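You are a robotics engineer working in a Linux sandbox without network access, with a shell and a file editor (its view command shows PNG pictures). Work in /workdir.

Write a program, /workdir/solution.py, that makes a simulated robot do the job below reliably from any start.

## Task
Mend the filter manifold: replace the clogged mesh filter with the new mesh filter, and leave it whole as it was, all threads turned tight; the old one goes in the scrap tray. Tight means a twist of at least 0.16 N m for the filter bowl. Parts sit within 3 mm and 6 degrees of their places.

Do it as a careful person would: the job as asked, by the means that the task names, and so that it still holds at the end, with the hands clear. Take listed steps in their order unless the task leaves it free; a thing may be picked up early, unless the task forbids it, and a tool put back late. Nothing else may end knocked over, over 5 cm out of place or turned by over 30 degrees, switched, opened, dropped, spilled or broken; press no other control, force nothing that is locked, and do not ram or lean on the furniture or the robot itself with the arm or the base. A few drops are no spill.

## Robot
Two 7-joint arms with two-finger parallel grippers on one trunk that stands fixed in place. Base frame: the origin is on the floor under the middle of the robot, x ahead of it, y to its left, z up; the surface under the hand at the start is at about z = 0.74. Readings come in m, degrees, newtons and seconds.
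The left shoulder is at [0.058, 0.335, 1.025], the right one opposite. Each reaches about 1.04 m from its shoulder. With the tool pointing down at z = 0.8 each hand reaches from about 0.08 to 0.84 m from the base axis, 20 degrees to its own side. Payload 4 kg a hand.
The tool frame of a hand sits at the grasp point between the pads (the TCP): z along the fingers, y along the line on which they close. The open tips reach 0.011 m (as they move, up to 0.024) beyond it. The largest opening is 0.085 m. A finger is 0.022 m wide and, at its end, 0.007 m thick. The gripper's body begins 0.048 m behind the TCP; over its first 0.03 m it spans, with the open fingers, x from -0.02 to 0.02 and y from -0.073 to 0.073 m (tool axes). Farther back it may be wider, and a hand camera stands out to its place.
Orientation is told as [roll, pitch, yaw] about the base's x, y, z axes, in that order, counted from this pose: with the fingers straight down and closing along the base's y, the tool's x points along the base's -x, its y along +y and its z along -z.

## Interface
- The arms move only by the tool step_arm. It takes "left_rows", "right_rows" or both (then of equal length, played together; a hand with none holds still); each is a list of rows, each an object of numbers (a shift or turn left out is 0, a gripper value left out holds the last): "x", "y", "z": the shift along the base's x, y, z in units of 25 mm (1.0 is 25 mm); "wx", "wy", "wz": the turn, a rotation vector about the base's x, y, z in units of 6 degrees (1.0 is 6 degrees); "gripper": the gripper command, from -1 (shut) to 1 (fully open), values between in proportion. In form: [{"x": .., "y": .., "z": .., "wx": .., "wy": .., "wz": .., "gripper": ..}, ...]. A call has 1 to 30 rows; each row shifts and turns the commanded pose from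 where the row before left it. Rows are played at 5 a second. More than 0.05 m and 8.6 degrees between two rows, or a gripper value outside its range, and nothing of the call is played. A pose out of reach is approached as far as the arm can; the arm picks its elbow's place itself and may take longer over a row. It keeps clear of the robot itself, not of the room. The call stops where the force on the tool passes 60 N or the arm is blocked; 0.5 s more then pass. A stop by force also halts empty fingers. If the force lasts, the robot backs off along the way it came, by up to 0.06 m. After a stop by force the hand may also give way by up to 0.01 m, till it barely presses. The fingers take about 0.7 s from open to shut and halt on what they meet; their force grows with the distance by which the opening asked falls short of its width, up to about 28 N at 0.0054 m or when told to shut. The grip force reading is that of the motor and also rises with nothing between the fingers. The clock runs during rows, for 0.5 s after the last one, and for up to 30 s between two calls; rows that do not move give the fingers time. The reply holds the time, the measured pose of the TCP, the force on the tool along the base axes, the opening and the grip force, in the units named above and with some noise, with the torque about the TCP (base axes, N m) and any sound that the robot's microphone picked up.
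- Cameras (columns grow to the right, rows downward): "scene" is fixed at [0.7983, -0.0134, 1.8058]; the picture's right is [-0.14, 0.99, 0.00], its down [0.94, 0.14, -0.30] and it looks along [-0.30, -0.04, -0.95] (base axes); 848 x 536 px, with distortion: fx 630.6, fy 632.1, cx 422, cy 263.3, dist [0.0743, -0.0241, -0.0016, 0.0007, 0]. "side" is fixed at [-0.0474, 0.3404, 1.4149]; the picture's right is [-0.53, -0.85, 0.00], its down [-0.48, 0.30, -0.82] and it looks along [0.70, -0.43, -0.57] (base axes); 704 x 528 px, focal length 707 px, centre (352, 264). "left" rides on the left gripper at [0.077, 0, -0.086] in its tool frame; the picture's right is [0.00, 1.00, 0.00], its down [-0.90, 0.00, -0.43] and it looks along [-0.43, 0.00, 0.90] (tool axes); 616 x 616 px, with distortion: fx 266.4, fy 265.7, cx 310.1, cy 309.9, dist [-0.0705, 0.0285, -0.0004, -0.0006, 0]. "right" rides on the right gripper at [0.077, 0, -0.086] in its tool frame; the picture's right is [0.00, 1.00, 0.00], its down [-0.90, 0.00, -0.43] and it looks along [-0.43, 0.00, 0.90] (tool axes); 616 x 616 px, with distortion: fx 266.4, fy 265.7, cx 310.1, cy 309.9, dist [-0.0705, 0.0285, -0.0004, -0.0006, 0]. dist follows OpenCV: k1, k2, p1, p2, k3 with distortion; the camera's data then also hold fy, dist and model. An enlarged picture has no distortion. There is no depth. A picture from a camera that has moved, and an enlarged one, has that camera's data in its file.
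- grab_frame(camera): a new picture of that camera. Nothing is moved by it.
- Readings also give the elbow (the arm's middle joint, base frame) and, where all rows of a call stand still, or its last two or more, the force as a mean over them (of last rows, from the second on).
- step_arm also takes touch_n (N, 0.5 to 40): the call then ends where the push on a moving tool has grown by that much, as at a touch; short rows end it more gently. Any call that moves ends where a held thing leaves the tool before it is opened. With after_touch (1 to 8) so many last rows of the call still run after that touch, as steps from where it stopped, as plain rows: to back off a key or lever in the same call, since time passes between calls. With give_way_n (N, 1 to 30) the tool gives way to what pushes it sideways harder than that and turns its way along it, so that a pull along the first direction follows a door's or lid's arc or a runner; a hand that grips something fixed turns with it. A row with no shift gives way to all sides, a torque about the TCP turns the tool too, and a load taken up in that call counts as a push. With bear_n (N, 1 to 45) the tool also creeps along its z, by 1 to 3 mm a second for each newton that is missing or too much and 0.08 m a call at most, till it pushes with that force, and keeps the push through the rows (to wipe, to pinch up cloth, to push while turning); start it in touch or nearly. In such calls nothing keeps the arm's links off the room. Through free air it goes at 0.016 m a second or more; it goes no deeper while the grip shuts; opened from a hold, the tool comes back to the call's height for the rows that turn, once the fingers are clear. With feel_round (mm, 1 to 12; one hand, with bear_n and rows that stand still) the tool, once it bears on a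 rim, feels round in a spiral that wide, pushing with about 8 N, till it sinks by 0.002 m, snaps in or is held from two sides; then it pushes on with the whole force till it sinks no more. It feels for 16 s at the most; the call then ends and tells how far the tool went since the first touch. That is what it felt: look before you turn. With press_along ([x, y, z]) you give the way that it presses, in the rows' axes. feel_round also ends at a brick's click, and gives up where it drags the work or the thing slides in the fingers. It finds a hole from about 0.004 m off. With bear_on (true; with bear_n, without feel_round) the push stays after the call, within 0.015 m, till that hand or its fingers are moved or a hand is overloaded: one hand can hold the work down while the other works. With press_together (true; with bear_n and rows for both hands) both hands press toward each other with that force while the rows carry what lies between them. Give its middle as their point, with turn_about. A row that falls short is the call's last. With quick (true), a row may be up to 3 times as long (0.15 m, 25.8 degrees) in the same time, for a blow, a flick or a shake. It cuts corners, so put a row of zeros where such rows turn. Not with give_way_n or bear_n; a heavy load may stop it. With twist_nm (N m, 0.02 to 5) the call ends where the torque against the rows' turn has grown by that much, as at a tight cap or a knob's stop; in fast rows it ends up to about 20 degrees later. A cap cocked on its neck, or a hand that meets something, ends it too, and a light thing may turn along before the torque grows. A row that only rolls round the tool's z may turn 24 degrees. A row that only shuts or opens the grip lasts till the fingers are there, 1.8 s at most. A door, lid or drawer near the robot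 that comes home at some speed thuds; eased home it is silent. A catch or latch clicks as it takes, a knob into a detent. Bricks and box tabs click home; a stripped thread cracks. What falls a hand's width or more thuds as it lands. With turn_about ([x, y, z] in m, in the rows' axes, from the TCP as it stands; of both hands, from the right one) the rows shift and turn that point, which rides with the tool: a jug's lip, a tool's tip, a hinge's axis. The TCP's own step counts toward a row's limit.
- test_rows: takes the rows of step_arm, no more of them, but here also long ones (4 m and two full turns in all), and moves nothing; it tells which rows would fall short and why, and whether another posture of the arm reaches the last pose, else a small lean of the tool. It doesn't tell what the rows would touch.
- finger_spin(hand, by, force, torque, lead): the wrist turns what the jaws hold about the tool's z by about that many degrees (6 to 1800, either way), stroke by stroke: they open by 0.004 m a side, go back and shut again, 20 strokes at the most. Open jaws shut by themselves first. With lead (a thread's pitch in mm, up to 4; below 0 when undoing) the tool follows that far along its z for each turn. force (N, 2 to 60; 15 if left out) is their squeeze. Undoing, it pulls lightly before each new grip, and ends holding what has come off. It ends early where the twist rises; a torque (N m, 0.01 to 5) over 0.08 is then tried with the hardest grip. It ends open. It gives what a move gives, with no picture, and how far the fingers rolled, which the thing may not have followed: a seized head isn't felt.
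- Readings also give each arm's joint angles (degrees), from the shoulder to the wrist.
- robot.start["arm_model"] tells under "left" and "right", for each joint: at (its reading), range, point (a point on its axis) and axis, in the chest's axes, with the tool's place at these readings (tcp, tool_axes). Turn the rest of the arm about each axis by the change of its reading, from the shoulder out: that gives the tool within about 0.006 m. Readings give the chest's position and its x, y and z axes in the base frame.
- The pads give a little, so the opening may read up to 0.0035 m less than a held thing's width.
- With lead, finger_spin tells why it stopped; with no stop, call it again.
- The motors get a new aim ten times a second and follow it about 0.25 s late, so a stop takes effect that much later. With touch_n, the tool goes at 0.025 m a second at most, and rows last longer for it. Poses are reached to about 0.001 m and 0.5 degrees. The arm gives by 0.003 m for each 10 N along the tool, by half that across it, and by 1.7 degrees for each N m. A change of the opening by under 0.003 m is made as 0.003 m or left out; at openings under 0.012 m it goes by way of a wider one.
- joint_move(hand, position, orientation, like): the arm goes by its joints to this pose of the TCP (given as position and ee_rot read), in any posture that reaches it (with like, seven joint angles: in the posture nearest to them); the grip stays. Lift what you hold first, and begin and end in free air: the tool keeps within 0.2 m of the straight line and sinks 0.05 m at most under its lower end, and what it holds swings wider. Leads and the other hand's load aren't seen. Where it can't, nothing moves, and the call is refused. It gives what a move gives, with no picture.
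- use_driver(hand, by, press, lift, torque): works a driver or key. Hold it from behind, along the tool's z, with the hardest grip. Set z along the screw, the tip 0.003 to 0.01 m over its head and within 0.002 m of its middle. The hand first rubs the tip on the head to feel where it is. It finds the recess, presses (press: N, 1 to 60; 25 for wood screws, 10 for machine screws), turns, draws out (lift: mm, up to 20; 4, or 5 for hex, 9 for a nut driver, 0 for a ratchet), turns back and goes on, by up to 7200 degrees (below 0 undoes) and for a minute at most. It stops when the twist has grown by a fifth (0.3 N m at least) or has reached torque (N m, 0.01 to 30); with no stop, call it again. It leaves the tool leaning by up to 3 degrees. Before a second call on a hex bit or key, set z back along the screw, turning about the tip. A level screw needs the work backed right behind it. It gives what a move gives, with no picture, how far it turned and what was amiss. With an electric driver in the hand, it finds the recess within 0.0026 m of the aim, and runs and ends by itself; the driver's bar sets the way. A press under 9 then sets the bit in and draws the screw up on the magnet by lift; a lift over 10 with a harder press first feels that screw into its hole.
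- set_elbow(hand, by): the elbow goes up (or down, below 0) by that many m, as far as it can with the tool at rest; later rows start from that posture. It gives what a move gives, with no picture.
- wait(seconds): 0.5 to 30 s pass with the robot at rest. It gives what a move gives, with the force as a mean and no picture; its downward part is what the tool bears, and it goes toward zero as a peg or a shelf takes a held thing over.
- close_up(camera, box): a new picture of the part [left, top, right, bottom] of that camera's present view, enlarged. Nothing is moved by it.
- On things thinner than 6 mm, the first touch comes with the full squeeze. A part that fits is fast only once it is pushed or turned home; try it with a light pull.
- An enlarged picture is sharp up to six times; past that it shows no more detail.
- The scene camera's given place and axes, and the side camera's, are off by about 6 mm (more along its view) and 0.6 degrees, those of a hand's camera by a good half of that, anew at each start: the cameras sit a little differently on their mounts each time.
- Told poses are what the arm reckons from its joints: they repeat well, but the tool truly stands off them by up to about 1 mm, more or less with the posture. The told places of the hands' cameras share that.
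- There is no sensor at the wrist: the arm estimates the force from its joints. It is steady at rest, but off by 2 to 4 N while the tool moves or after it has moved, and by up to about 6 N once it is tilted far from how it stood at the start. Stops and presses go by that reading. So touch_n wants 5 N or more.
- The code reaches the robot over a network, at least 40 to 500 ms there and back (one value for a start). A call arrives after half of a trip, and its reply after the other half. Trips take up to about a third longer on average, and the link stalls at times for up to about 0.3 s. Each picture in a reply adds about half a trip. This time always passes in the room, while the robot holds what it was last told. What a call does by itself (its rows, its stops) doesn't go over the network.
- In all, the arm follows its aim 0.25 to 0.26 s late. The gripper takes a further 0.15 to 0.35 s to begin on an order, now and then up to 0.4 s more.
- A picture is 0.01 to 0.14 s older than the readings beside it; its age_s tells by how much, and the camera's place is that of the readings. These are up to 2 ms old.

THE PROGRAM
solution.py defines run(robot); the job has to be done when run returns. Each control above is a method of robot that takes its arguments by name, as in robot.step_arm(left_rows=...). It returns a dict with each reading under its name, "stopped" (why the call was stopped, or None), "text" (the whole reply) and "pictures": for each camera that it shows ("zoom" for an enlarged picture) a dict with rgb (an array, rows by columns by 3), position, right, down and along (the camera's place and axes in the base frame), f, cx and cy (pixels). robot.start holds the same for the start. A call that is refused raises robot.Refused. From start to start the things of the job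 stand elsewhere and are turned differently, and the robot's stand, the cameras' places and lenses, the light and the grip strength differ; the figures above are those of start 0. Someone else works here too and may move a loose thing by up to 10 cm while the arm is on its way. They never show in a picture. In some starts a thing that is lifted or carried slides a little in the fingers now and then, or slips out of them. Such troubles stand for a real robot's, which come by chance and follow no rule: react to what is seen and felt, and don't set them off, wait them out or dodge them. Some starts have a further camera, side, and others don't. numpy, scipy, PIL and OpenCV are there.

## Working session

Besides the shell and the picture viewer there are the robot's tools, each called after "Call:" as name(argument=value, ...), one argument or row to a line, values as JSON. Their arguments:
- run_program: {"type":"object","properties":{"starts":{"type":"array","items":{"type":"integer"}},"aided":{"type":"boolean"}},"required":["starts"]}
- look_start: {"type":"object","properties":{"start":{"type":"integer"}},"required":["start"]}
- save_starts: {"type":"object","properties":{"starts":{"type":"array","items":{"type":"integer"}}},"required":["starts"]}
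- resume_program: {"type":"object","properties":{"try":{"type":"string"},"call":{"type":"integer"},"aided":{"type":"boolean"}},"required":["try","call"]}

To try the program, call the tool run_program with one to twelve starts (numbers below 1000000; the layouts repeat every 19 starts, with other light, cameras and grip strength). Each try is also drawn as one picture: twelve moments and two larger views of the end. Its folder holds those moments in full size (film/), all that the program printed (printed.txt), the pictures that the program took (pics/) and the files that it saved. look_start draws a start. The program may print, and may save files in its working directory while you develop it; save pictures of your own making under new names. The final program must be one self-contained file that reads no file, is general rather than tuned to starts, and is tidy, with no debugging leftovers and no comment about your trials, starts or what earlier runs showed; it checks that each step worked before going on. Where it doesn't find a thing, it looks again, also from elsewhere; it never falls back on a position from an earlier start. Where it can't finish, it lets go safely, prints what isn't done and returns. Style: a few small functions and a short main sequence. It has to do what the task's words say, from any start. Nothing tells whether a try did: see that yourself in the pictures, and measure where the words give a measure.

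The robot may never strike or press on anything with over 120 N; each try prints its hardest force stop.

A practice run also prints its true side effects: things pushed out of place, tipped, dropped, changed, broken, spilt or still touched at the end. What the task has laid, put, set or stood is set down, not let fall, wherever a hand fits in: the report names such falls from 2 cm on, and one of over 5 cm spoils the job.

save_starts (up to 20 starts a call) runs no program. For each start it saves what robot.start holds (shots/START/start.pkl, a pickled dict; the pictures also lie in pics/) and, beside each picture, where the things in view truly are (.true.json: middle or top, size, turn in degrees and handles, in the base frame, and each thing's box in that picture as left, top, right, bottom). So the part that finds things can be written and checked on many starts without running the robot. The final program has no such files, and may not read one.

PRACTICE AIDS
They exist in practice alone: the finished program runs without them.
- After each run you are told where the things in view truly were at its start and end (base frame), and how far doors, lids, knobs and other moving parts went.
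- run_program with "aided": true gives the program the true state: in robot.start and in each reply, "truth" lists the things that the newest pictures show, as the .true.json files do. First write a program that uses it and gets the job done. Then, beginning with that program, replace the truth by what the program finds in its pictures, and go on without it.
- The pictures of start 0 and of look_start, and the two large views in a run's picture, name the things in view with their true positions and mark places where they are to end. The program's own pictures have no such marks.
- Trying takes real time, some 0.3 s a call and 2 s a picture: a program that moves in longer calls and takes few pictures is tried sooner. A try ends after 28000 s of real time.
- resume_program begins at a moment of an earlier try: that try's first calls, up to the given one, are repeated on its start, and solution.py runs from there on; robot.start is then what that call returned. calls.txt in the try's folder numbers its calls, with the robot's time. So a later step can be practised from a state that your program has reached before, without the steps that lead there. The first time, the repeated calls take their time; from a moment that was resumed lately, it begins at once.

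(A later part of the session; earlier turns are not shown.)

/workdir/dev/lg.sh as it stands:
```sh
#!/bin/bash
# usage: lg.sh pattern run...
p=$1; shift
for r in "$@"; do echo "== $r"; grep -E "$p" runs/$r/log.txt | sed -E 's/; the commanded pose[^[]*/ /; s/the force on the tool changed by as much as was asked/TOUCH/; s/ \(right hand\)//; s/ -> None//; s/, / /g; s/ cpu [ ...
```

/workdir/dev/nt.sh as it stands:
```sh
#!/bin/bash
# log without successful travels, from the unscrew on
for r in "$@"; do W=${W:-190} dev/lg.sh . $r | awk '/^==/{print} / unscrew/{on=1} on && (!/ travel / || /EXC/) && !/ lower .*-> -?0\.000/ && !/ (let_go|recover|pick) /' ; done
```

View /workdir/v/t.png

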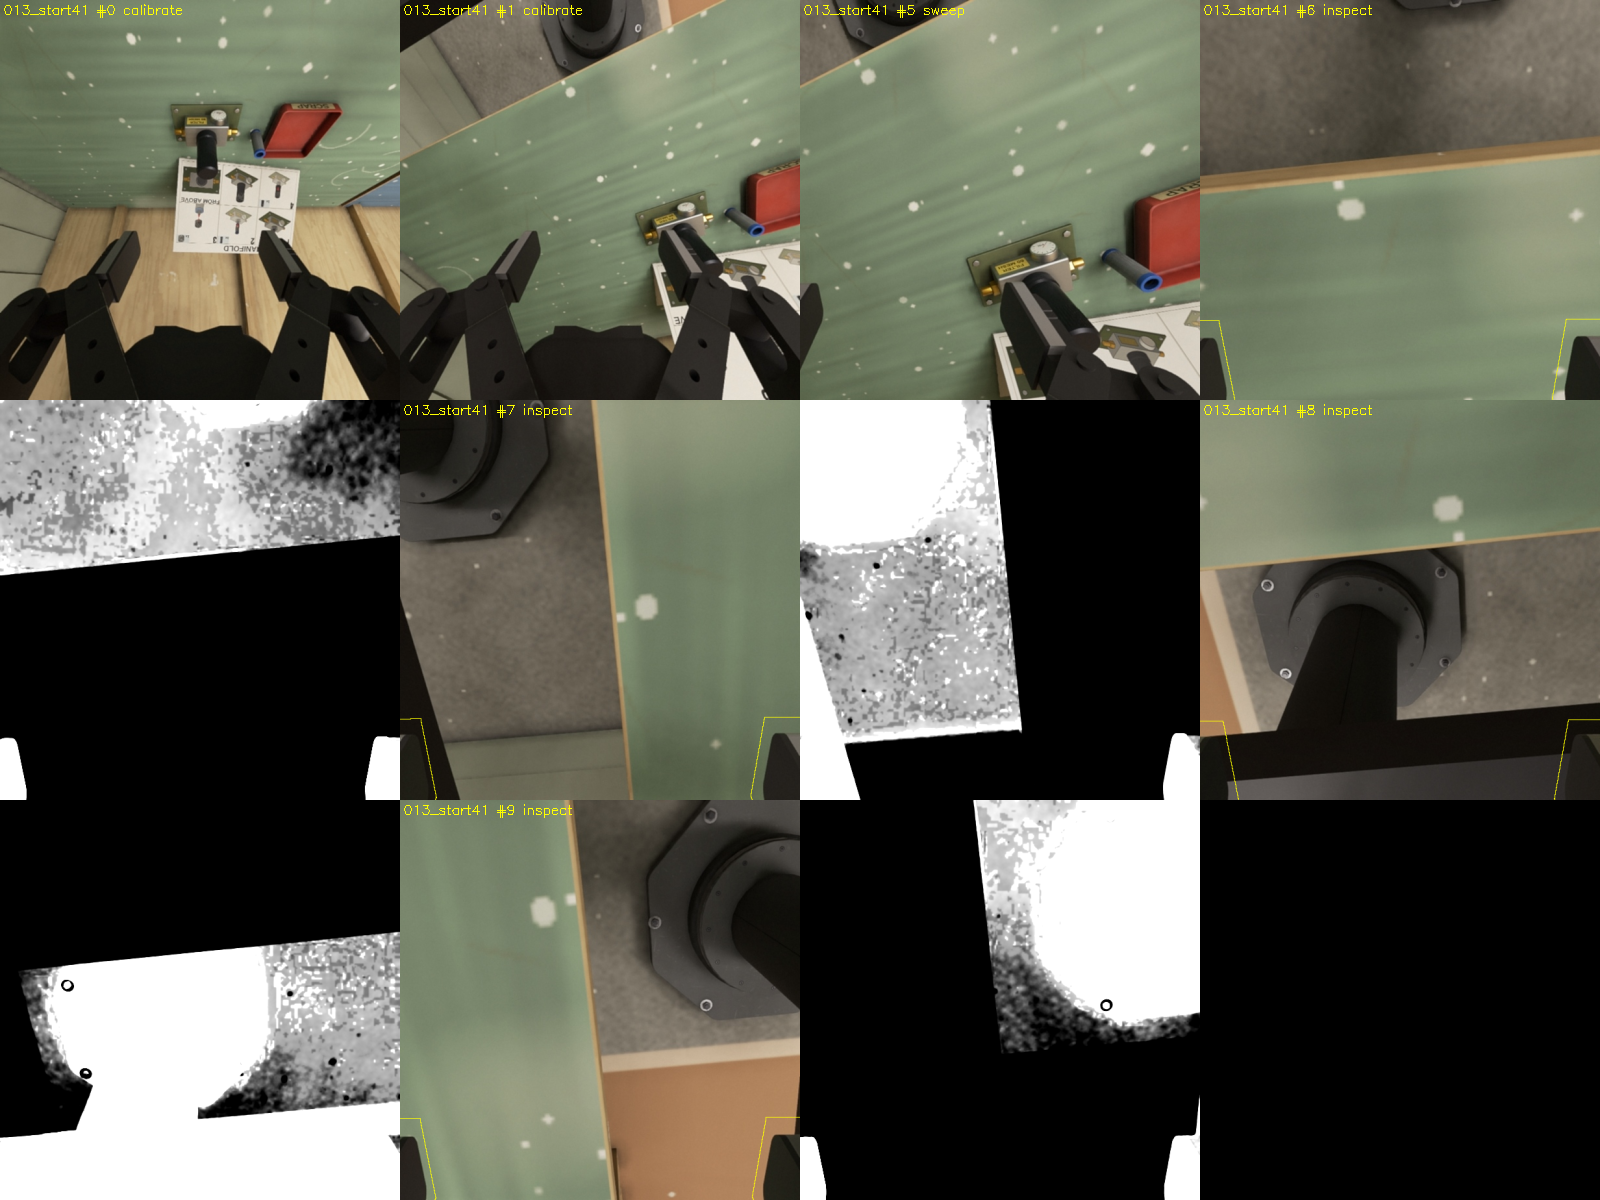

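```bash
cd /workdir && W=200 dev/nt.sh 013_start40 | grep -v "lower" | sed -n 1,80p; cat runs/013_start40/printed.txt
```

```text
== 013_start40
241/558 unscrew 
241/563 choose bowl set aside -> (right,([.525 -.0352 .8801 345 .],0.0683,[.4051 -.2157 .74],345,0)) 
248 glance bowl #16 match 0.91 marks 1.00 err [ 0. -0.2 0. ] tilt 0/0
261 check_grip #17 P([-.0004 -.0003 .0333]|[.01 -. -1.000]) match 0.96 err [-1.1 -0.7 0.2] tilt 0/1
 STOP 6: TOUCH [.4059 -.2158 .8263] [0.9 0.1 -3.1] -0.14
269 glance bowl #18 match 0.89 marks 1.00 err [-1.9 0.3 0. ] tilt 0/0
269/624 set_down [.4051 -.2157 .74] 345 0 
269/627 choose spring set aside -> (right,([.525 -.0352 .8906 330 .],0.0454,[.3751 -.0057 .74],330,0)) 
275 glance spring #19 match 0.60 marks 1.00 err [ 0. -0.2 0. ] tilt 0/0
286 check_grip #20 P([.0013 -. .0181]|[. -. -1.000]) match 0.87 err [-0.5 -0.3 -0.6] tilt 0/1
 STOP 7: TOUCH [.3755 -.0059 .7669] [0.3 1.6 -0.3] 0.06
295 glance spring #21 match 0.63 marks 1.00 err [ 0.1 -0.7 0. ] tilt 0/0
295/684 set_down [.3751 -.0057 .74] 330 0 
299/693 find_tray 
299/695 choose clogged in the scrap tray -> (right,([.525 -.0352 .8444 330 .],0.0498,[.5207 .1945 .743],330,0)) 
306 glance clogged #23 match 0.63 marks 1.00 err [ 0. -0.2 0. ] tilt 0/0
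DROP clogged mesh filter ([0.516 0.189 0.757] 90 -175.0)
 STOP step_arm INJECTED drop of clogged mesh filter [.5229 .0567 .9055] [0.9 0.9 -0.4] -0.16
318 travel [.5197 .195 .8171 330 .3] -> EXC the clogged mesh filter slipped out [.5229 .0567 .9055 -30 .1] gap 0.0000 F[0.9 0.9 -0.4] j[17 59 -62 61 50 84 82]
318/733 set_down [.5207 .1945 .743] 330 0 -> EXC the clogged mesh filter slipped out 
 seat belief #25 0.00 err [ 9. -224.2 69. ] tilt 0/90
 recognise #36 P([.5162 .1891 .7573]|[.08 -1.000 -.]) belief 0.80 [(0.82 1.0) (0.78 1.0) (0.62 1.0) (0.67 1.0)] err [0.2 0.1 0.3] tilt 90/90
363 find clogged [.5229 .0567 .9055] 
363 find_again clogged [.5229 .0567 .9055] 
FORCED no plan
387/886 find_tray 
387/888 choose new on the manifold -> (right,([.3865 -.1088 .7968 345 .],0.0498,[.525 -.0352 .788],345,0)) 
393 glance new #38 match 0.84 marks 1.00 err [-0.5 0.2 0.4] tilt 0/0
405 check_grip #39 P([.0003 .0004 .019]|[. -. -1.000]) match 0.91 err [-0.5 -0.2 -0.3] tilt 0/0
 STOP 25: TOUCH [.5254 -.0357 .8447] [0.8 1.8 0.2] -0.08
417 glance new #40 match 0.66 marks 1.00 err [ 0. -0.2 0. ] tilt 0/0
417/951 set_down [.525 -.0352 .788] 345 0 
417/953 choose spring on the manifold -> (right,([.3751 -.0057 .7666 345 .],0.0454,[.525 -.0352 .864],330,0)) 
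421 glance spring #41 match 0.63 marks 0.94 err [ 0.1 -0.7 0. ] tilt 0/0
434 check_grip #42 P([-.0006 .0001 .0183]|[-. -. -1.000]) match 0.86 err [ 0.3 -0.3 -3.3] tilt 0/0
 STOP 10: TOUCH [.5244 -.0338 .8892] [2.3 0.7 1.3] -0.03
444 glance spring #43 match 0.62 marks 1.00 err [ 1. -1.2 0. ] tilt 0/0
444/1012 set_down [.525 -.0352 .864] 330 0 
444/1014 choose bowl on the manifold -> (right,([.4051 -.2157 .8241 330 .],0.0683,[.525 -.0352 .796],330,0)) 
450 glance bowl #44 match 0.88 marks 1.00 err [-1.9 0.3 0. ] tilt 0/0
462 check_grip #45 P([.0002 . .0301]|[. . -1.000]) match 0.98 err [-2.3 0.7 1.2] tilt 0/0
DROP filter bowl ([0.525 -0.035 0.849] 0 -87.0)
 STOP step_arm INJECTED drop of filter bowl [.5249 -.0356 .9871] [0.4 1.5 -1.5] -0.28
465 travel [.5252 -.0354 .9871 330 .] -> EXC the filter bowl slipped out [.5249 -.0356 .9871 -30 -.] gap 0.0000 F[0.4 1.5 -1.5] j[2 59 -84 66 59 98 81]
465/1059 set_down [.525 -.0352 .796] 330 0 -> EXC the filter bowl slipped out 
 seat belief #47 0.89 err [ 0. -0.2 0. ] tilt 0/0
475 find_again bowl [.5249 -.0356 .9871] 
 STOP finger_spin the twist at the wrist rose to the torque asked for 243.0 3 [.5255 -.0359 .8626] [0.6 1.1 -0.5] -0.17
 STOP finger_spin the twist at the wrist rose to the torque asked for 2.0 2 [.5254 -.036 .8631] [2.2 0.2 -1.5] -0.1
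 recognise #51 P([.5254 -.0357 .8402]|[. . 1.000]) belief 0.90 [(0.9 1.0) (0.89 1.0) (0.91 1.0) (0.68 1.0)] err [ 0.4 -0.7 -0.8] tilt 0/0
604 find bowl [.525 -.0352 .] P([.525 -.0352 .84]|[. . 1.000]) 
604/1353 tighten -> True dz 0.0002
Trying again: the clogged mesh filter slipped out.
Trying again: the filter bowl slipped out.
Done: the new filter is in, the bowl is tight and the old filter is in the scrap tray.
```

```bash
cd /workdir && W=200 dev/nt.sh 013_start38 | sed -n 1,140p; cat runs/013_start38/printed.txt
```

```text
== 013_start38
247/554 unscrew 
247/557 choose bowl set aside -> (right,([.5751 -.0348 .8801 345 .],0.0683,[.4249 -.1256 .74],345,0)) 
252 glance bowl #15 match 0.85 marks 1.00 err [0.1 0.2 0. ] tilt 0/0
266 check_grip #16 P([.0005 -. .0317]|[.01 -. -1.000]) match 0.95 err [-0.3 0.5 -0.3] tilt 0/1
 STOP 6: TOUCH [.4261 -.1259 .8245] [0.1 0.2 0.2] 0.15
274 glance bowl #17 match 0.90 marks 1.00 err [-1.1 0.4 0. ] tilt 0/0
274/622 set_down [.4249 -.1256 .74] 345 0 
274/625 choose spring set aside -> (right,([.5751 -.0348 .8906 345 .],0.0454,[.4249 -.0056 .74],345,0)) 
280 glance spring #18 match 0.62 marks 1.00 err [0.1 0.2 0. ] tilt 0/0
291 check_grip #19 P([.0005 .0004 .0162]|[-. -. -1.000]) match 0.90 err [-0.2 0.6 0. ] tilt 0/0
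 STOP 6: TOUCH [.4262 -.0058 .7665] [0.1 -0.3 3.1] 0.13
301 glance spring #20 match 0.68 marks 1.00 err [-0.1 0.4 0. ] tilt 0/0
301/685 set_down [.4249 -.0056 .74] 345 0 
306/694 find_tray 
306/698 choose clogged in the scrap tray -> (right,([.5737 -.0344 .8443 345 10],0.0498,[.5951 .1942 .743],15,0)) 
314 glance clogged #22 match 0.68 marks 1.00 err [0.1 0.2 0. ] tilt 0/0
DROP clogged mesh filter ([0.624 0.198 0.757] 90 -152.0)
 STOP step_arm INJECTED drop of clogged mesh filter [.5889 .1283 .8605] [-1.5 0.7 0.6] 0.06
329 travel [.5945 .194 .8154 15 10] -> EXC the clogged mesh filter slipped out [.5889 .1283 .8605 6 10] gap 0.0000 F[-1.5 0.7 0.6] j[26 68 -60 47 62 80 119]
329/745 set_down [.5951 .1942 .743] 15 0 -> EXC the clogged mesh filter slipped out 
 seat belief #24 0.00 
 recognise #36 P([.6244 .198 .7558]|[-.46 .89 -.]) belief 0.84 [(0.8 1.0) (0.88 1.0) (0.72 1.0) (0.36 1.0)] err [ 0.4 0. -1.2] tilt 90/90
383 find clogged [.5889 .1283 .8605] 
383 find_again clogged [.5889 .1283 .8605] 
FORCED no plan
406/909 find_tray 
406/911 choose new on the manifold -> (right,([.6438 -.0888 .7974 . .],0.0498,[.5751 -.0348 .788],345,0)) 
412 glance new #38 match 0.85 marks 1.00 err [-0.2 0.2 1. ] tilt 0/0
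425 check_grip #39 P([.0004 -. .0193]|[. -. -1.000]) match 0.90 err [-0.8 0.4 -0.5] tilt 0/0
 STOP 10: TOUCH [.5753 -.0344 .9174] [-0.8 2.2 2.9] 0.02
 STOP 18: TOUCH [.5751 -.0344 .8454] [-1.1 1.3 1.5] 0.18
439 glance new #40 match 0.67 marks 1.00 err [ 0.1 -0.8 0. ] tilt 0/0
439/977 set_down [.5751 -.0348 .788] 345 0 
439/979 choose spring on the manifold -> (right,([.4249 -.0056 .7666 345 .],0.0454,[.5751 -.0348 .864],345,0)) 
444 glance spring #41 match 0.69 marks 1.00 err [-0.1 0.4 0. ] tilt 0/0
451 lower [.4249 -.0056 .7666 345 .] -> 0.001619 [.4243 -.0061 .7682 -15 -.1] gap 0.0460 F[-0.8 0.4 1.7] j[11 58 -54 97 56 56 79]
458 check_grip #42 P([-.0003 -.0001 .0195]|[-. -. -1.000]) match 0.86 err [-0.3 -0.5 -2.1] tilt 0/0
 STOP 10: TOUCH [.5749 -.0343 .8915] [-1.2 -0.2 2.0] 0.23
463 lower [.5748 -.0346 .8935 345 .2] -> -0.00197 [.5749 -.0343 .8915 -15 .5] gap 0.0212 F[-1.2 -0.2 2.0] j[6 58 -60 65 49 80 106]
468 glance spring #43 match 0.68 marks 1.00 err [-0.9 0.2 0. ] tilt 0/0
468/1041 set_down [.5751 -.0348 .864] 345 0 
468/1043 choose bowl on the manifold -> (right,([.4249 -.1256 .8241 345 .],0.0683,[.5751 -.0348 .796],345,0)) 
474 glance bowl #44 match 0.88 marks 1.00 err [-1.1 0.4 0. ] tilt 0/0
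DROP filter bowl ([0.381 -0.363 0.764] 91 -129.0)
 STOP step_arm INJECTED drop of filter bowl [.5752 -.035 .9887] [-0.1 1.1 0.9] 0.2
487 travel [.5758 -.035 .9889 345 -.3] -> EXC the filter bowl slipped out [.5752 -.035 .9887 -15 -.3] gap 0.0000 F[-0.1 1.1 0.9] j[8 54 -62 53 45 93 111]
487/1082 set_down [.5751 -.0348 .796] 345 0 -> EXC the filter bowl slipped out 
 seat belief #46 0.21 err [479.1 470.2 825. ] tilt 0/91
 recognise #52 P([.1879 -.0261 .8375]|[-.4 -.19 .9]) belief 0.64 [(0.56 1.0) (0.7 1.0) (0.8 0.06) (0.57 1.0)] err [ 91.9 478.9 813.5] tilt 26/91
524 find bowl [.5752 -.035 .9887] 
524 find_again bowl [.5752 -.035 .9887] 
 seat belief #54 0.59 err [-0.6 0.6 0. ] tilt 0/0
542 find_again spring [.5751 -.0348 .] 
542/1195 choose spring on the manifold -> (right,([.5774 -.0324 .8906 255 .],0.0454,[.5751 -.0348 .864],255,0)) 
547 glance spring #55 match 0.73 marks 1.00 err [-0.6 0.6 0. ] tilt 0/0
556 check_grip #56 P([.0001 .0003 .019]|[-. -. -1.000]) match 0.78 err [ 0.9 0.6 -2.7] tilt 0/1
 STOP 10: TOUCH [.5758 -.035 .8903] [-0.1 1.5 1.9] 0.14
562 lower [.5749 -.0347 .893 255 .1] -> -0.002697 [.5758 -.035 .8903 -105 .2] gap 0.0212 F[-0.1 1.5 1.9] j[11 53 -44 64 35 75 24]
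567 glance spring #57 match 0.71 marks 1.00 err [0.1 0.2 0. ] tilt 0/0
567/1249 set_down [.5751 -.0348 .864] 255 0 
567/1256 choose bowl on the manifold -> (None,None) 
567/1259 choose_rake bowl -> (None,None) 
Trying again: the clogged mesh filter slipped out.
Trying again: the filter bowl slipped out.
Not done: no hand can take the filter bowl as it lies.
```

```bash
cd /workdir && W=190 dev/nt.sh 013_start32 | sed -n '12,150p' | grep -v "seat belief"
```

```text
305 find_again bowl [.5081 -.0567 .8824] 
331 find_again spring [.6249 .0154 .] 
331/787 choose spring set aside -> (right,([.6249 .016 .8906 255 .],0.0454,[.4756 -.0756 .74],255,0)) 
338 glance spring #30 match 0.64 marks 1.00 err [-0.1 1. 0. ] tilt 0/0
344 lower [.6249 .016 .8906 255 .] -> -0.001281 [.6241 .0167 .8893 -105 -.1] gap 0.0452 F[0.5 0.4 0.8] j[20 62 -40 43 34 84 29]
350 check_grip #31 P([-.0004 -.0004 .0149]|[. -. -1.000]) match 0.94 err [-0.3 0.7 1.6] tilt 0/0
 STOP 6: TOUCH [.4757 -.0753 .7661] [0.7 2.0 -0.5] 0.05
353 lower [.4761 -.0753 .7649 255 -.] -> 0.001151 [.4757 -.0753 .7661 -105 -.] gap 0.0212 F[0.7 2.0 -0.5] j[10 51 -36 97 40 46 11]
359 glance spring #32 match 0.59 marks 0.65 err [-0.4 0.4 0. ] tilt 0/0
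359/850 set_down [.4756 -.0756 .74] 255 0 
365/865 find_tray 
365/872 choose clogged in the scrap tray -> (right,([.622 .0154 .8439 . 20],0.0498,[.6459 .2188 .743],15,0)) 
376 glance clogged #34 match 0.65 marks 1.00 err [-0.1 0.4 0. ] tilt 0/0
389 check_grip #35 P([.0037 -. .0177]|[-.35 . -.94]) match 0.67 err [-0.2 0. 0.2] tilt 0/0
 STOP 6: TOUCH [.6432 .2182 .8003] [-0.3 0.3 0.9] 0.04
392 lower [.6433 .2181 .7988 15 20] -> 0.001457 [.6432 .2182 .8003 15 21] gap 0.0264 F[-0.3 0.3 0.9] j[38 77 -48 30 63 69 131]
397 glance clogged #36 match 0.65 marks 1.00 err [-0.1 -0.2 -1. ] tilt 0/0
397/944 set_down [.6459 .2188 .743] 15 0 
401/952 find_tray 
401/955 choose new on the manifold -> (right,([.5297 -.1754 .7972 300 .],0.0498,[.6249 .0154 .788],300,0)) 
408 glance new #38 match 0.89 marks 1.00 err [ 0.7 -0.4 0.8] tilt 0/0
414 lower [.5297 -.1754 .7972 300 .] -> -0.001599 [.5309 -.1761 .7956 -60 .2] gap 0.0500 F[-0.6 1.2 0.0] j[-7 51 -43 94 43 52 67]
DROP new mesh filter ([0.728 -0.125 0.753] 90 125.0)
 STOP step_arm INJECTED drop of new mesh filter [.6255 .0138 .9529] [-0.5 0.2 -1.5] 0.09
421 travel [.6255 .0142 .9531 300 .2] -> EXC the new mesh filter slipped out [.6255 .0138 .9529 -60 .2] gap 0.0000 F[-0.5 0.2 -1.5] j[21 60 -43 33 37 94 77]
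421/998 set_down [.6249 .0154 .788] 300 0 -> EXC the new mesh filter slipped out 
 recognise #45 P([.7278 -.1236 .7536]|[-.82 -.58 -.]) belief 0.92 [(0.88 1.0) (0.9 1.0) (0.87 1.0) (0.93 1.0)] err [-0.2 0.4 0.6] tilt 90/90
455 find new [.6255 .0138 .9529] 
455 find_again new [.6255 .0138 .9529] 
FORCED no plan
455/1083 choose_rake new -> (right,arr(5 5)) 
486 lower [.7318 -.1255 .7895 335 15] -> 0.001883 [.7323 -.1261 .7914 -25 15] gap 0.0000 F[-2.3 0.6 1.9] j[4 69 -51 56 64 69 105]
 recognise #49 P([.7326 -.1303 .7538]|[.82 .57 -.]) belief 0.92 [(0.85 1.0) (0.89 1.0) (0.93 1.0) (0.91 1.0)] err [ 0.6 -0.3 0.8] tilt 90/90
508 find new [.7278 -.1236 .7536] P([.7134 -.1032 .7536]|[.82 .58 .]) 
508/1185 rake new arr(5 5) 
508/1188 choose new on the manifold -> (right,([.722 -.1377 .7695 -145 -20],0.0498,[.6249 .0154 .788],90,0)) 
527 glance new #50 match 0.89 marks 1.00 err [ 0.6 -0.3 0.8] tilt 90/90
DROP new mesh filter ([0.465 -0.136 0.753] 90 64.0)
 STOP step_arm INJECTED drop of new mesh filter [.5085 -.14 .9505] [-0.9 1.5 -3.0] -0.12
541 travel [.6249 -.0008 .949 90 70] -> EXC the new mesh filter slipped out [.5085 -.14 .9505 148 5] gap 0.0000 F[-0.9 1.5 -3.0] j[-5 38 -45 82 23 73 -73]
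541/1251 set_down [.6249 .0154 .788] 90 0 -> EXC the new mesh filter slipped out 
 recognise #57 P([.4658 -.136 .7538]|[.89 -.45 .]) belief 0.90 [(0.91 1.0) (0.89 1.0) (0.88 1.0) (0.86 1.0)] err [0.8 0. 0.8] tilt 90/90
577 find new [.5085 -.14 .9505] 
577 find_again new [.5085 -.14 .9505] 
577/1335 choose new on the manifold -> (right,([.4805 -.1433 .7673 -27 -50],0.0498,[.6249 .0154 .788],330,0)) 
598 glance new #58 match 0.87 marks 1.00 err [0.8 0. 0.8] tilt 90/90
 STOP 25: TOUCH [.4807 -.1427 .7759] [0.5 0.4 0.6] -0.22
 STOP 2: TOUCH [.4801 -.1429 .7755] [0.4 0.9 -0.2] 0.0
606 lower [.4805 -.1433 .7673 -27 -50] -> 0.008218 [.4801 -.1429 .7755 -26 -50] gap 0.0500 F[0.4 0.9 -0.2] j[-16 95 -87 58 45 102 108]
 recognise #64 P([.4656 -.1357 .7538]|[-.89 .45 .]) belief 0.90 [(0.89 1.0) (0.85 1.0) (0.89 1.0) (0.9 1.0)] err [0.6 0.3 0.8] tilt 90/90
638 find new [.4801 -.1429 .7755] P([.4658 -.136 .7538]|[.89 -.45 .]) 
638 find_again new [.4801 -.1429 .7755] 
638/1462 choose new on the manifold -> (right,([.4803 -.1431 .7673 -27 -50],0.0498,[.6249 .0154 .788],330,0)) 
654 glance new #65 match 0.81 marks 1.00 err [0.6 0.3 0.8] tilt 90/90
 STOP 25: TOUCH [.4802 -.1431 .7752] [1.1 0.5 0.5] -0.08
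 STOP 2: TOUCH [.4801 -.1429 .7755] [-0.1 0.9 2.4] -0.09
663 lower [.4803 -.1431 .7673 -27 -50] -> 0.008198 [.4801 -.1429 .7755 -27 -50] gap 0.0500 F[-0.1 0.9 2.4] j[-16 94 -86 58 45 102 108]
 recognise #71 P([.4656 -.1357 .754]|[-.89 .45 .]) belief 0.90 [(0.88 1.0) (0.84 1.0) (0.9 1.0) (0.9 1.0)] err [0.6 0.3 1. ] tilt 90/90
695 find new [.4801 -.1429 .7755] P([.4656 -.1357 .7538]|[.89 -.45 -.]) 
695 find_again new [.4801 -.1429 .7755] 
695/1578 choose new on the manifold -> (right,([.4803 -.143 .7675 -27 -50],0.0498,[.6249 .0154 .788],330,0)) 
712 glance new #72 match 0.83 marks 1.00 err [0.6 0.3 1. ] tilt 90/90
 STOP 25: TOUCH [.4806 -.142 .775] [0.0 0.7 3.4] 0.29
 STOP 2: TOUCH [.4808 -.1426 .7752] [0.6 2.1 2.9] 0.28
721 lower [.4803 -.143 .7675 -27 -50] -> 0.007744 [.4808 -.1426 .7752 -27 -50] gap 0.0500 F[0.6 2.1 2.9] j[-16 95 -88 58 46 103 108]
 recognise #78 P([.466 -.1359 .7538]|[.89 -.45 .]) belief 0.90 [(0.91 1.0) (0.88 1.0) (0.89 1.0) (0.85 1.0)] err [1. 0.1 0.8] tilt 90/90
750 find new [.4808 -.1426 .7752] P([.4656 -.1357 .754]|[.89 -.45 .]) 
750 find_again new [.4808 -.1426 .7752] 
750/1698 choose new on the manifold -> (right,([.4807 -.1432 .7672 -27 -50],0.0498,[.6249 .0154 .788],330,0)) 
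769 glance new #79 match 0.87 marks 1.00 err [1. 0.1 0.8] tilt 90/90
 STOP 25: TOUCH [.4808 -.1426 .7746] [1.8 1.5 1.0] 0.2
 STOP 2: TOUCH [.4808 -.1419 .775] [0.9 1.0 1.0] -0.16
778 lower [.4807 -.1432 .7672 -27 -50] -> 0.007762 [.4808 -.1419 .775 -27 -50] gap 0.0500 F[0.9 1.0 1.0] j[-16 95 -87 58 46 103 108]
 recognise #85 P([.4659 -.1357 .7536]|[.89 -.45 .]) belief 0.91 [(0.91 1.0) (0.87 1.0) (0.9 1.0) (0.86 1.0)] err [0.9 0.3 0.6] tilt 90/90
811 find new [.4808 -.1419 .775] P([.466 -.1359 .7538]|[.89 -.45 -.]) 
811 find_again new [.4808 -.1419 .775] 
811/1823 choose new on the manifold -> (right,([.4806 -.1431 .767 -27 -50],0.0498,[.6249 .0154 .788],330,0)) 
831 glance new #86 match 0.89 marks 1.00 err [0.9 0.3 0.6] tilt 90/90
 STOP 25: TOUCH [.4799 -.1417 .7718] [1.8 0.4 2.8] 0.15
 STOP 2: TOUCH [.4801 -.1419 .7721] [0.8 1.2 2.3] 0.05
840 lower [.4806 -.1431 .767 -27 -50] -> 0.005081 [.4801 -.1419 .7721 -26 -49] gap 0.0500 F[0.8 1.2 2.3] j[-16 94 -85 58 45 102 109]
 recognise #92 P([.4659 -.1359 .7538]|[.89 -.45 .]) belief 0.91 [(0.92 1.0) (0.89 1.0) (0.9 1.0) (0.86 1.0)] err [0.9 0.1 0.8] tilt 90/90
870 find new [.4801 -.1419 .7721] P([.4659 -.1357 .7536]|[.89 -.45 -.]) 
870 find_again new [.4801 -.1419 .7721] 
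870/1957 choose new on the manifold -> (right,([.4806 -.1433 .7672 -27 -50],0.0498,[.6249 .0154 .788],330,0)) 
889 glance new #93 match 0.88 marks 1.00 err [0.9 0.1 0.8] tilt 90/90
 STOP 25: TOUCH [.4803 -.1426 .7722] [0.8 2.4 1.8] 0.35
 STOP 2: TOUCH [.4808 -.1429 .7718] [1.2 1.3 3.0] 0.16
898 lower [.4806 -.1433 .7672 -27 -50] -> 0.004552 [.4808 -.1429 .7718 -26 -50] gap 0.0500 F[1.2 1.3 3.0] j[-16 95 -87 58 46 102 108]
 recognise #99 P([.4659 -.1357 .7539]|[.89 -.45 .]) belief 0.89 [(0.9 1.0) (0.89 1.0) (0.88 1.0) (0.86 1.0)] err [0.9 0.3 0.9] tilt 90/90
929 find new [.4808 -.1429 .7718] P([.4659 -.1359 .7538]|[.89 -.45 -.]) 
929 find_again new [.4808 -.1429 .7718] 
929/2087 choose new on the manifold -> (right,([.4806 -.1431 .7673 -27 -50],0.0498,[.6249 .0154 .788],330,0)) 
948 glance new #100 match 0.89 marks 1.00 err [0.9 0.3 0.9] tilt 90/90
955 lower [.4806 -.1431 .7673 -27 -50] -> 0.00199 [.4813 -.1421 .7693 -26 -50] gap 0.0500 F[0.1 0.0 6.8] j[-16 95 -87 58 46 102 109]
962 check_grip #101 P([-.0034 .0002 .024]|[-.65 -. -.76]) match 0.91 err [ 0.8 -0.3 0.5] tilt 0/0
 STOP 25: TOUCH [.6101 .0242 .8427] [-0.8 1.8 0.1] -0.21
975 glance new #102 match 0.59 marks 1.00 err [ 0.9 -0.6 0. ] tilt 0/0
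975/2181 set_down [.6249 .0154 .788] 330 0 
975/2182 choose spring on the manifold -> (right,([.4756 -.0756 .7666 330 .],0.0454,[.6249 .0154 .864],330,0)) 
980 glance spring #103 match 0.69 marks 1.00 err [-0.4 0.4 0. ] tilt 0/0
988 lower [.4756 -.0756 .7666 330 .] -> -0.001081 [.4762 -.0758 .7655 -30 -.2] gap 0.0452 F[0.1 1.1 0.8] j[-6 72 -75 96 73 74 64]
994 check_grip #104 P([.0009 .0003 .0145]|[. . -1.000]) match 0.84 err [-0.8 0.4 1. ] tilt 0/0
 STOP 9: TOUCH [.6248 .0159 .8896] [-0.3 0.7 0.5] 0.02
998 lower [.6255 .0147 .8885 330 -.2] -> 0.001132 [.6248 .0159 .8896 -30 .] gap 0.0220 F[-0.3 0.7 0.5] j[15 72 -76 41 68 96 96]
1003 glance spring #105 match 0.70 marks 1.00 err [-0.1 0.4 0. ] tilt 0/0
1003/2244 set_down [.6249 .0154 .864] 330 0 
1003/2250 choose bowl on the manifold -> (None,None) 
1003/2251 choose_rake bowl -> (right,arr(5 5)) 
 recognise #109 P([.2167 -.0317 .9094]|[-.38 .59 .71]) belief 0.54 [(0.0 1.0) (0.67 0.51) (0.6 1.0) (0.06 0.0)] err [-390.3 94.3 145.4] tilt 45/91
 recognise #114 P([.1676 -.2444 .8023]|[-.04 .21 -.98]) belief 0.81 [(0.79 1.0) (0.82 1.0) (0.79 1.0)] err [-439.4 -118.4 38.3] tilt 167/91
1074 find bowl [.2012 -.0735 .8083] P([.2229 -.061 .8083]|[-.43 .74 .52]) 
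1074/2410 rake bowl arr(5 5) 
1074/2414 choose bowl on the manifold -> (None,None) 
1074/2417 choose_rake bowl -> (None,None) 
```

```bash
cd /workdir && W=190 dev/nt.sh 013_start34 | grep -v "seat belief" | head -90
```

```text
== 013_start34
285/633 unscrew 
285/636 choose bowl set aside -> (right,([.5248 -.0348 .8801 345 .],0.0683,[.3454 -.1551 .74],345,0)) 
291 glance bowl #20 match 0.89 marks 1.00 err [-0.2 0.2 0. ] tilt 0/0
DROP filter bowl ([0.245 0.318 0.764] 91 128.0)
 STOP step_arm INJECTED drop of filter bowl [.4607 -.0779 .9436] [2.0 -0.4 1.0] -0.06
304 travel [.3453 -.155 .8445 345 .2] -> EXC the filter bowl slipped out [.4607 -.0779 .9436 -15 .1] gap 0.0000 F[2.0 -0.4 1.0] j[-6 48 -73 88 46 78 94]
304/677 set_down [.3454 -.1551 .74] 345 0 -> EXC the filter bowl slipped out 
 recognise #33 P([.1647 -.1298 .8703]|[-.17 .7 .69]) belief 0.70 [(0.19 0.8) (0.71 0.05) (0.77 0.74) (0.75 1.0)] err [ -25.3 -512.8 107.3] tilt 46/91
355 find bowl [.4607 -.0779 .9436] 
355 find_again bowl [.4607 -.0779 .9436] 
378 find_again spring [.5248 -.0348 .] 
378/867 choose spring set aside -> (right,([.5257 -.0316 .8921 255 10],0.0454,[.3454 -.1551 .74],255,0)) 
387 glance spring #36 match 0.74 marks 1.00 err [0.3 2. 0. ] tilt 0/0
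399 check_grip #37 P([.0011 -. .0177]|[-.17 -. -.99]) match 0.92 err [0.4 1.6 0.6] tilt 0/0
 STOP 7: TOUCH [.3464 -.1534 .7683] [-0.5 -1.0 1.7] -0.14
409 glance spring #38 match 0.70 marks 1.00 err [-0.6 1.9 0. ] tilt 0/0
409/944 set_down [.3454 -.1551 .74] 255 0 
416/958 find_tray 
416/960 choose clogged in the scrap tray -> (right,([.5248 -.0348 .8444 330 .],0.0498,[.5206 .1952 .743],330,0)) 
422 glance clogged #40 match 0.62 marks 1.00 err [-0.2 0.2 0. ] tilt 0/0
437 check_grip #41 P([-.0008 -. .0202]|[-. . -1.000]) match 0.75 err [ 0.4 -0.2 -0.4] tilt 1/0
 STOP 6: TOUCH [.5205 .1959 .8013] [1.0 -0.8 1.8] -0.06
441 lower [.5199 .1957 .8012 330 .] -> 6.156e-05 [.5205 .1959 .8013 -30 .2] gap 0.0264 F[1.0 -0.8 1.8] j[37 77 -62 32 60 87 85]
447 glance clogged #42 match 0.70 marks 1.00 err [-0.4 0.2 -1. ] tilt 0/0
447/1033 set_down [.5206 .1952 .743] 330 0 
451/1042 find_tray 
451/1045 choose new on the manifold -> (right,([.3874 -.0694 .7978 . .],0.0498,[.5248 -.0348 .788],345,0)) 
457 glance new #44 match 0.80 marks 1.00 err [-0.6 0.6 1.4] tilt 0/0
471 check_grip #45 P([.0008 .0001 .0187]|[-.01 -. -1.000]) match 0.87 err [-0.8 0.9 0.7] tilt 0/0
 STOP 24: TOUCH [.5255 -.0342 .8452] [0.9 -1.0 2.2] -0.08
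484 glance new #46 match 0.63 marks 1.00 err [-1.2 0.2 0. ] tilt 0/0
484/1120 set_down [.5248 -.0348 .788] 345 0 
484/1121 choose spring on the manifold -> (right,([.3469 -.1554 .7681 345 -10],0.0454,[.5248 -.0348 .864],345,0)) 
488 glance spring #47 match 0.66 marks 0.48 err [-0.6 1.9 0. ] tilt 0/0
505 check_grip #48 P([-.0009 . .0174]|[.17 . -.99]) match 0.74 err [-0.8 -0. -0. ] tilt 0/0
OFFSET [-.004 -.0022 .]
 STOP 9: TOUCH [.5302 -.0334 .8914] [0.9 -0.9 2.9] -0.03
509 lower [.5308 -.0332 .8913 345 -10] -> 9.014e-05 [.5302 -.0334 .8914 -15 -10] gap 0.0212 F[0.9 -0.9 2.9] j[3 63 -70 65 48 88 104]
515 glance spring -> EXC the filter spring is not at its place #49 match 0.37 marks 0.28 err [-4.2 -1.8 0. ] tilt 0/0
515/1199 set_down [.5248 -.0348 .864] 345 0 -> EXC the filter spring is not at its place 
526 find_again spring [.5312 -.0333 .9274] 
526/1227 choose spring on the manifold -> (right,([.5293 -.032 .8906 255 .],0.0454,[.5248 -.0348 .864],255,0)) 
532 glance spring #52 match 0.73 marks 1.00 err [0.3 1. 0. ] tilt 0/0
542 check_grip #53 P([.0001 . .0195]|[-. -. -1.000]) match 0.79 err [ 0.1 0.5 -2.8] tilt 0/0
 STOP 10: TOUCH [.5246 -.0338 .8906] [2.1 0.6 1.4] 0.03
548 lower [.5248 -.0348 .8935 255 .2] -> -0.002948 [.5246 -.0338 .8906 -105 .] gap 0.0212 F[2.1 0.6 1.4] j[8 50 -50 76 38 71 16]
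553 glance spring #54 match 0.70 marks 1.00 err [0.8 0.2 0. ] tilt 0/0
553/1291 set_down [.5248 -.0348 .864] 255 0 
MOVED filter bowl [-.0533 -.0756 .]
553/1297 choose bowl on the manifold -> (None,None) 
553/1303 choose_rake bowl -> (None,None) 
```

```bash
cd /workdir && W=190 dev/nt.sh 013_start42 | grep -v "seat belief" | head -90; W=190 dev/nt.sh 013_start32 | sed -n '1,12p'
```

```text
== 013_start42
256/555 unscrew 
256/558 choose bowl set aside -> (right,([.5246 -.0844 .8801 330 .],0.0683,[.3744 -.1753 .74],330,0)) 
261 glance bowl #15 match 0.89 marks 1.00 err [-0.4 0.6 0. ] tilt 0/0
267 lower [.5246 -.0844 .8801 330 .] -> -9.484e-05 [.5251 -.0853 .88 -30 .] gap 0.0679 F[1.4 -1.0 -1.1] j[-5 57 -68 83 53 76 83]
DROP filter bowl ([0.238 -0.277 0.763] 91 52.0)
 STOP step_arm INJECTED drop of filter bowl [.4457 -.1329 .9217] [0.5 0.3 -1.3] -0.08
275 travel [.3749 -.1756 .8444 330 .1] -> EXC the filter bowl slipped out [.4457 -.1329 .9217 -30 .1] gap 0.0000 F[0.5 0.3 -1.3] j[-16 47 -76 99 48 74 79]
275/598 set_down [.3744 -.1753 .74] 330 0 -> EXC the filter bowl slipped out 
 recognise #22 P([.1475 -.2047 .7708]|[.05 .77 -.63]) belief 0.79 [(0.78 0.0) (0.79 1.0) (0.74 0.71) (0.79 1.0)] err [-90.5 72.3 7.8] tilt 129/91
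312 find bowl [.4457 -.1329 .9217] 
312 find_again bowl [.4457 -.1329 .9217] 
337 find_again spring [.5246 -.0844 .] 
337/730 choose spring set aside -> (right,([.5277 -.0821 .8921 255 10],0.0454,[.3744 -.1753 .74],255,0)) 
346 glance spring #25 match 0.76 marks 1.00 err [-0.7 1.5 0. ] tilt 0/0
359 check_grip #26 P([.0022 -.0002 .0174]|[-.17 . -.98]) match 0.89 err [-0.5 1.4 0.7] tilt 0/1
 STOP 6: TOUCH [.3742 -.175 .7688] [0.4 -0.7 0.7] -0.11
363 lower [.3748 -.1745 .7676 255 10] -> 0.001242 [.3742 -.175 .7688 -105 10] gap 0.0215 F[0.4 -0.7 0.7] j[-1 50 -51 116 57 54 -10]
369 glance spring #27 match 0.61 marks 1.00 err [0.4 1.7 0. ] tilt 0/0
369/798 set_down [.3744 -.1753 .74] 255 0 
375/810 find_tray 
375/813 choose clogged in the scrap tray -> (right,([.5246 -.0844 .8444 315 .],0.0498,[.5448 .1451 .743],315,0)) 
382 glance clogged #29 match 0.69 marks 1.00 err [-0.4 -0.4 0. ] tilt 0/0
DROP clogged mesh filter ([0.562 0.065 0.753] 90 90.0)
 STOP step_arm INJECTED drop of clogged mesh filter [.5346 .0306 .8918] [0.6 0.2 -0.8] -0.07
397 travel [.545 .145 .8171 315 .] -> EXC the clogged mesh filter slipped out [.5346 .0306 .8918 -45 -.2] gap 0.0000 F[0.6 0.2 -0.8] j[12 63 -68 64 56 85 66]
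397/856 set_down [.5448 .1451 .743] 315 0 -> EXC the clogged mesh filter slipped out 
 recognise #36 P([.5611 .0651 .7545]|[1.000 . .]) belief 0.83 [(0.85 1.0) (0.67 1.0) (0.81 1.0) (0.76 1.0)] err [-0.9 0.1 1.5] tilt 90/90
435 find clogged [.5346 .0306 .8918] 
435 find_again clogged [.5346 .0306 .8918] 
FORCED no plan
435/938 choose_rake clogged -> (right,arr(5 5)) 
 recognise #40 P([.5615 .0582 .7537]|[1.000 . .]) belief 0.86 [(0.91 1.0) (0.78 1.0) (0.81 1.0) (0.79 1.0)] err [-0.5 0.2 0.7] tilt 90/90
488 find clogged [.5611 .0651 .7545] P([.5611 .0401 .7545]|[-1.000 -. -.]) 
488/1032 rake clogged arr(5 5) 
488/1037 choose clogged in the scrap tray -> (None,None) 
488/1038 choose_rake clogged -> (right,arr(5 5)) 
516 lower [.5637 .0544 .7897 -60 15] -> 0.001649 [.5631 .0546 .7913 -60 15] gap 0.0000 F[-0.7 -1.1 3.2] j[28 68 -46 55 57 81 51]
 recognise #44 P([.5616 .0512 .7539]|[1.000 -. .]) belief 0.86 [(0.91 1.0) (0.78 1.0) (0.79 1.0) (0.82 1.0)] err [-0.4 0.2 0.9] tilt 90/90
543 find clogged [.5615 .0582 .7537] P([.5615 .0332 .7537]|[-1.000 -. -.]) 
543/1139 rake clogged arr(5 5) 
543/1148 choose clogged in the scrap tray -> (None,None) 
543/1149 choose_rake clogged -> (right,arr(5 5)) 
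574 lower [.5616 .0512 .7878 -90 .] -> 0.001583 [.5621 .0514 .7894 -90 .2] gap 0.0000 F[-0.8 1.2 3.1] j[19 66 -47 60 46 71 28]
 recognise #48 P([.5601 .0363 .7541]|[1.000 .03 .]) belief 0.87 [(0.9 1.0) (0.79 1.0) (0.81 1.0) (0.84 1.0)] err [-0.9 0.3 1.1] tilt 90/90
603 find clogged [.5616 .0512 .7539] P([.5615 .0262 .7539]|[-1.000 . -.]) 
603/1259 rake clogged arr(5 5) 
603/1263 choose clogged in the scrap tray -> (right,([.5701 .0366 .7675 1.514 .],0.0498,[.5448 .1451 .743],285,90)) 
628 glance clogged #49 match 0.88 marks 1.00 err [-0.9 0.3 1.1] tilt 90/90
644 check_grip #50 P([.0083 -.0004 .0171]|[-1.000 .01 -.02]) match 0.89 err [-0.2 -1.4 -2.6] tilt 89/90
 STOP 6: TOUCH [.5474 .1374 .7725] [0.6 -1.0 0.4] -0.06
655 glance clogged #51 match 0.70 marks 1.00 err [ 0.8 -1.9 -1. ] tilt 90/90
655/1357 set_down [.5448 .1451 .743] 285 90 
661/1367 find_tray 
661/1369 choose new on the manifold -> (right,([.4585 -.1317 .7978 345 .],0.0498,[.5246 -.0844 .788],330,0)) 
667 glance new -> EXC the new mesh filter is not at its place #53 match 0.00 marks 1.00 err [252.5 198.3 26.4] tilt 0/90
 recognise #59 P([.4564 -.1308 .6804]|[. . 1.000]) belief 0.00 [(0.0 1.0) (0.0 1.0) (0.0 1.0) (0.0 1.0)] err [250.4 199.2 -72.6] tilt 0/90
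 recognise #70 P([.2053 -.3294 .7534]|[-.5 -.87 .]) belief 0.50 [(0.19 1.0) (0.8 1.0)] err [-0.7 0.6 0.4] tilt 90/90
 STOP 7: the arm was blocked [.763 -.7294 .9558] [0.8 1.1 0.1] -0.28
865 travel [.7771 -.7653 .9468 -175 -40] -> EXC the hand did not get there [.763 -.7294 .9558 -171 -35] gap 0.0853 F[0.8 1.1 0.1] j[-40 61 -3 34 -26 63 55]
 STOP 4: the arm was blocked [.7086 -.715 .9313] [1.1 3.8 -3.3] -0.34
868 travel [.6097 -.7694 .9937 -168 -20] -> EXC the hand did not get there [.7086 -.715 .9313 -168 -27] gap 0.0853 F[1.1 3.8 -3.3] j[-41 59 -2 39 -22 69 57]
 STOP 2: the arm was blocked (hand on something outside) [.6246 -.7308 1.003] [0.9 0.3 -0.4] -0.18
872 travel [.6038 -.7581 1.006 -170 -10] -> EXC the hand did not get there [.6246 -.7308 1.003 -169 -12] gap 0.0853 F[0.9 0.3 -0.4] j[-39 54 4 30 -13 89 51]
 STOP 19: the arm was blocked (hand on something outside) [.358 -.7342 1.007] [-0.1 8.5 2.1] -0.37
885 travel [.2414 -.822 1.006 -208 10] -> EXC the hand did not get there [.358 -.7342 1.007 158 -.2] gap 0.0847 F[-0.1 8.5 2.1] j[-41 29 23 77 -12 77 42]
894 go_home [.3597 -.4795 1.119 -50 .2] gap 0.0853 F[2.2 -0.3 -1.4] j[-34 3 -8 90 0 87 156]
920 calibrate [-1.6 -1.7 2.9] [-0.02 -0.15 0.02]
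 recognise #120 P([.5522 .7094 .7806]|[-.16 .27 .95]) belief 0.38 [(0.4 1.0) (0.37 1.0) (0.29 1.0) (0.32 1.0)] err [ 346.2 1039.4 27.6] tilt 18/90
 recognise #125 P([.5537 .8818 .7468]|[-.61 .59 -.52]) belief 0.30 [(0.4 0.0) (0.37 0.0) (0.4 0.0) (0.44 1.0)] err [ 347.7 1211.8 -6.2] tilt 122/90
 recognise #129 P([.6125 .7965 .7904]|[.1 .43 .9]) belief 0.36 [(0.38 1.0) (0.31 1.0) (0.34 1.0) (0.32 1.0)] err [ 406.5 1126.5 37.4] tilt 26/90
 recognise #134 P([.7419 .7194 .7972]|[.16 -.1 .98]) belief 0.40 [(0.38 1.0) (0.25 1.0) (0.27 1.0) (0.41 1.0)] err [ 535.9 1049.4 44.2] tilt 11/90
 recognise #139 P([.6964 .8362 .7583]|[-.73 .13 .67]) belief 0.36 [(0.34 1.0) (0.36 1.0) (0.36 1.0) (0.3 1.0)] err [ 490.4 1166.2 5.3] tilt 48/90
 recognise #144 P([.7709 .6863 .7994]|[-.25 -.11 .96]) belief 0.34 [(0.35 1.0) (0.29 1.0) (0.31 1.0) (0.34 1.0)] err [ 564.9 1016.3 46.4] tilt 16/90
 recognise #148 P([.5818 .7358 .784]|[-.54 -.51 .67]) belief 0.36 [(0.36 1.0) (0.35 1.0) (0.33 1.0) (0.34 1.0)] err [ 375.8 1065.8 31. ] tilt 48/90
 recognise #153 P([.7043 .8864 .8014]|[. . 1.000]) belief 0.35 [(0.35 1.0) (0.3 1.0) (0.33 1.0) (0.34 1.0)] err [ 498.3 1216.4 48.4] tilt 0/90
 recognise #157 P([.7372 .8855 .8038]|[-.29 .01 .96]) belief 0.38 [(0.37 1.0) (0.29 1.0) (0.32 1.0) (0.38 1.0)] err [ 531.2 1215.5 50.8] tilt 17/90
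 recognise #161 P([.6448 .7991 .7844]|[.39 .16 .91]) belief 0.36 [(0.38 1.0) (0.34 1.0) (0.28 1.0) (0.35 1.0)] err [ 438.8 1129.1 31.4] tilt 25/90
 recognise #165 P([.7773 .7462 .7904]|[-.36 -.09 .93]) belief 0.36 [(0.38 1.0) (0.29 1.0) (0.31 1.0) (0.35 1.0)] err [ 571.3 1076.2 37.4] tilt 22/90
 recognise #170 P([.7041 .7666 .7695]|[.14 .84 -.52]) belief 0.37 [(0.31 1.0) (0.39 0.0) (0.39 0.0) (0.42 1.0)] err [ 498.1 1096.6 16.5] tilt 121/90
 recognise #174 P([.7458 .804 .7785]|[.23 -.15 .96]) belief 0.38 [(0.35 1.0) (0.33 1.0) (0.29 1.0) (0.41 1.0)] err [ 539.8 1134. 25.5] tilt 16/90
 recognise #183 P([.7847 .7179 .7853]|[. . 1.000]) belief 0.37 [(0.35 1.0) (0.27 1.0) (0.3 1.0) (0.39 1.0)] err [ 578.7 1047.9 32.3] tilt 0/90
 recognise #187 P([.1929 .8496 .7476]|[.54 .19 .82]) belief 0.36 [(0.36 1.0) (0.33 1.0) (0.35 1.0) (0.36 1.0)] err [ -13.1 1179.6 -5.4] tilt 35/90
 recognise #191 P([.349 .8703 .7921]|[-.73 -.21 -.65]) belief 0.36 [(0.41 1.0) (0.3 1.0) (0.29 1.0) (0.32 1.0)] err [ 143. 1200.3 39.1] tilt 130/90
 recognise #195 P([.5335 .6982 .7756]|[-.8 -.09 -.59]) belief 0.37 [(0.36 1.0) (0.31 1.0) (0.37 1.0) (0.33 1.0)] err [ 327.5 1028.2 22.6] tilt 126/90
 recognise #200 P([.2708 .8807 .7929]|[-.32 .15 .93]) belief 0.37 [(0.38 1.0) (0.35 1.0) (0.3 1.0) (0.33 1.0)] err [ 64.8 1210.7 39.9] tilt 21/90
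 recognise #205 P([.5884 .7778 .7786]|[.83 -.13 -.55]) belief 0.38 [(0.35 1.0) (0.33 1.0) (0.4 1.0) (0.33 1.0)] err [ 382.4 1107.8 25.6] tilt 123/90
 recognise #209 P([.235 .7528 .8044]|[.18 .33 .92]) belief 0.40 [(0.39 1.0) (0.33 1.0) (0.31 1.0) (0.41 1.0)] err [ 29. 1082.8 51.4] tilt 22/90
 recognise #213 P([.4193 .8552 .7837]|[-.14 .75 -.65]) belief 0.37 [(0.3 1.0) (0.36 1.0) (0.37 1.0) (0.36 1.0)] err [ 213.3 1185.2 30.7] tilt 130/90
 recognise #217 P([.423 .6895 .7629]|[.8 -.07 -.6]) belief 0.35 [(0.31 1.0) (0.33 1.0) (0.37 1.0) (0.32 1.0)] err [ 217. 1019.5 9.9] tilt 127/90
== 013_start32
255/604 unscrew 
255/608 choose bowl set aside -> (right,([.6249 .0154 .8801 . .],0.0683,[.4756 -.0756 .74],315,0)) 
259 glance bowl #20 match 0.91 marks 1.00 err [-0.1 0.4 0. ] tilt 0/0
DROP filter bowl ([0.607 -0.116 0.764] 91 -140.0)
 STOP step_arm INJECTED drop of filter bowl [.5081 -.0567 .8824] [-0.1 1.4 -0.9] -0.15
272 travel [.4759 -.0759 .8444 315 -.2] -> EXC the filter bowl slipped out [.5081 -.0567 .8824 -35 -.3] gap 0.0000 F[-0.1 1.4 -0.9] j[5 48 -49 83 37 67 85]
272/648 set_down [.4756 -.0756 .74] 315 0 -> EXC the filter bowl slipped out 
 seat belief #22 0.20 err [ 17.9 131.4 85. ] tilt 0/91
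 recognise #27 P([.2012 -.0735 .8083]|[-.43 .74 .52]) belief 0.67 [(0.62 0.09) (0.6 1.0) (0.73 1.0) (0.79 0.42)] err [-405.8 42.5 44.3] tilt 58/91
305 find bowl [.5081 -.0567 .8824] 
305 find_again bowl [.5081 -.0567 .8824] 
```

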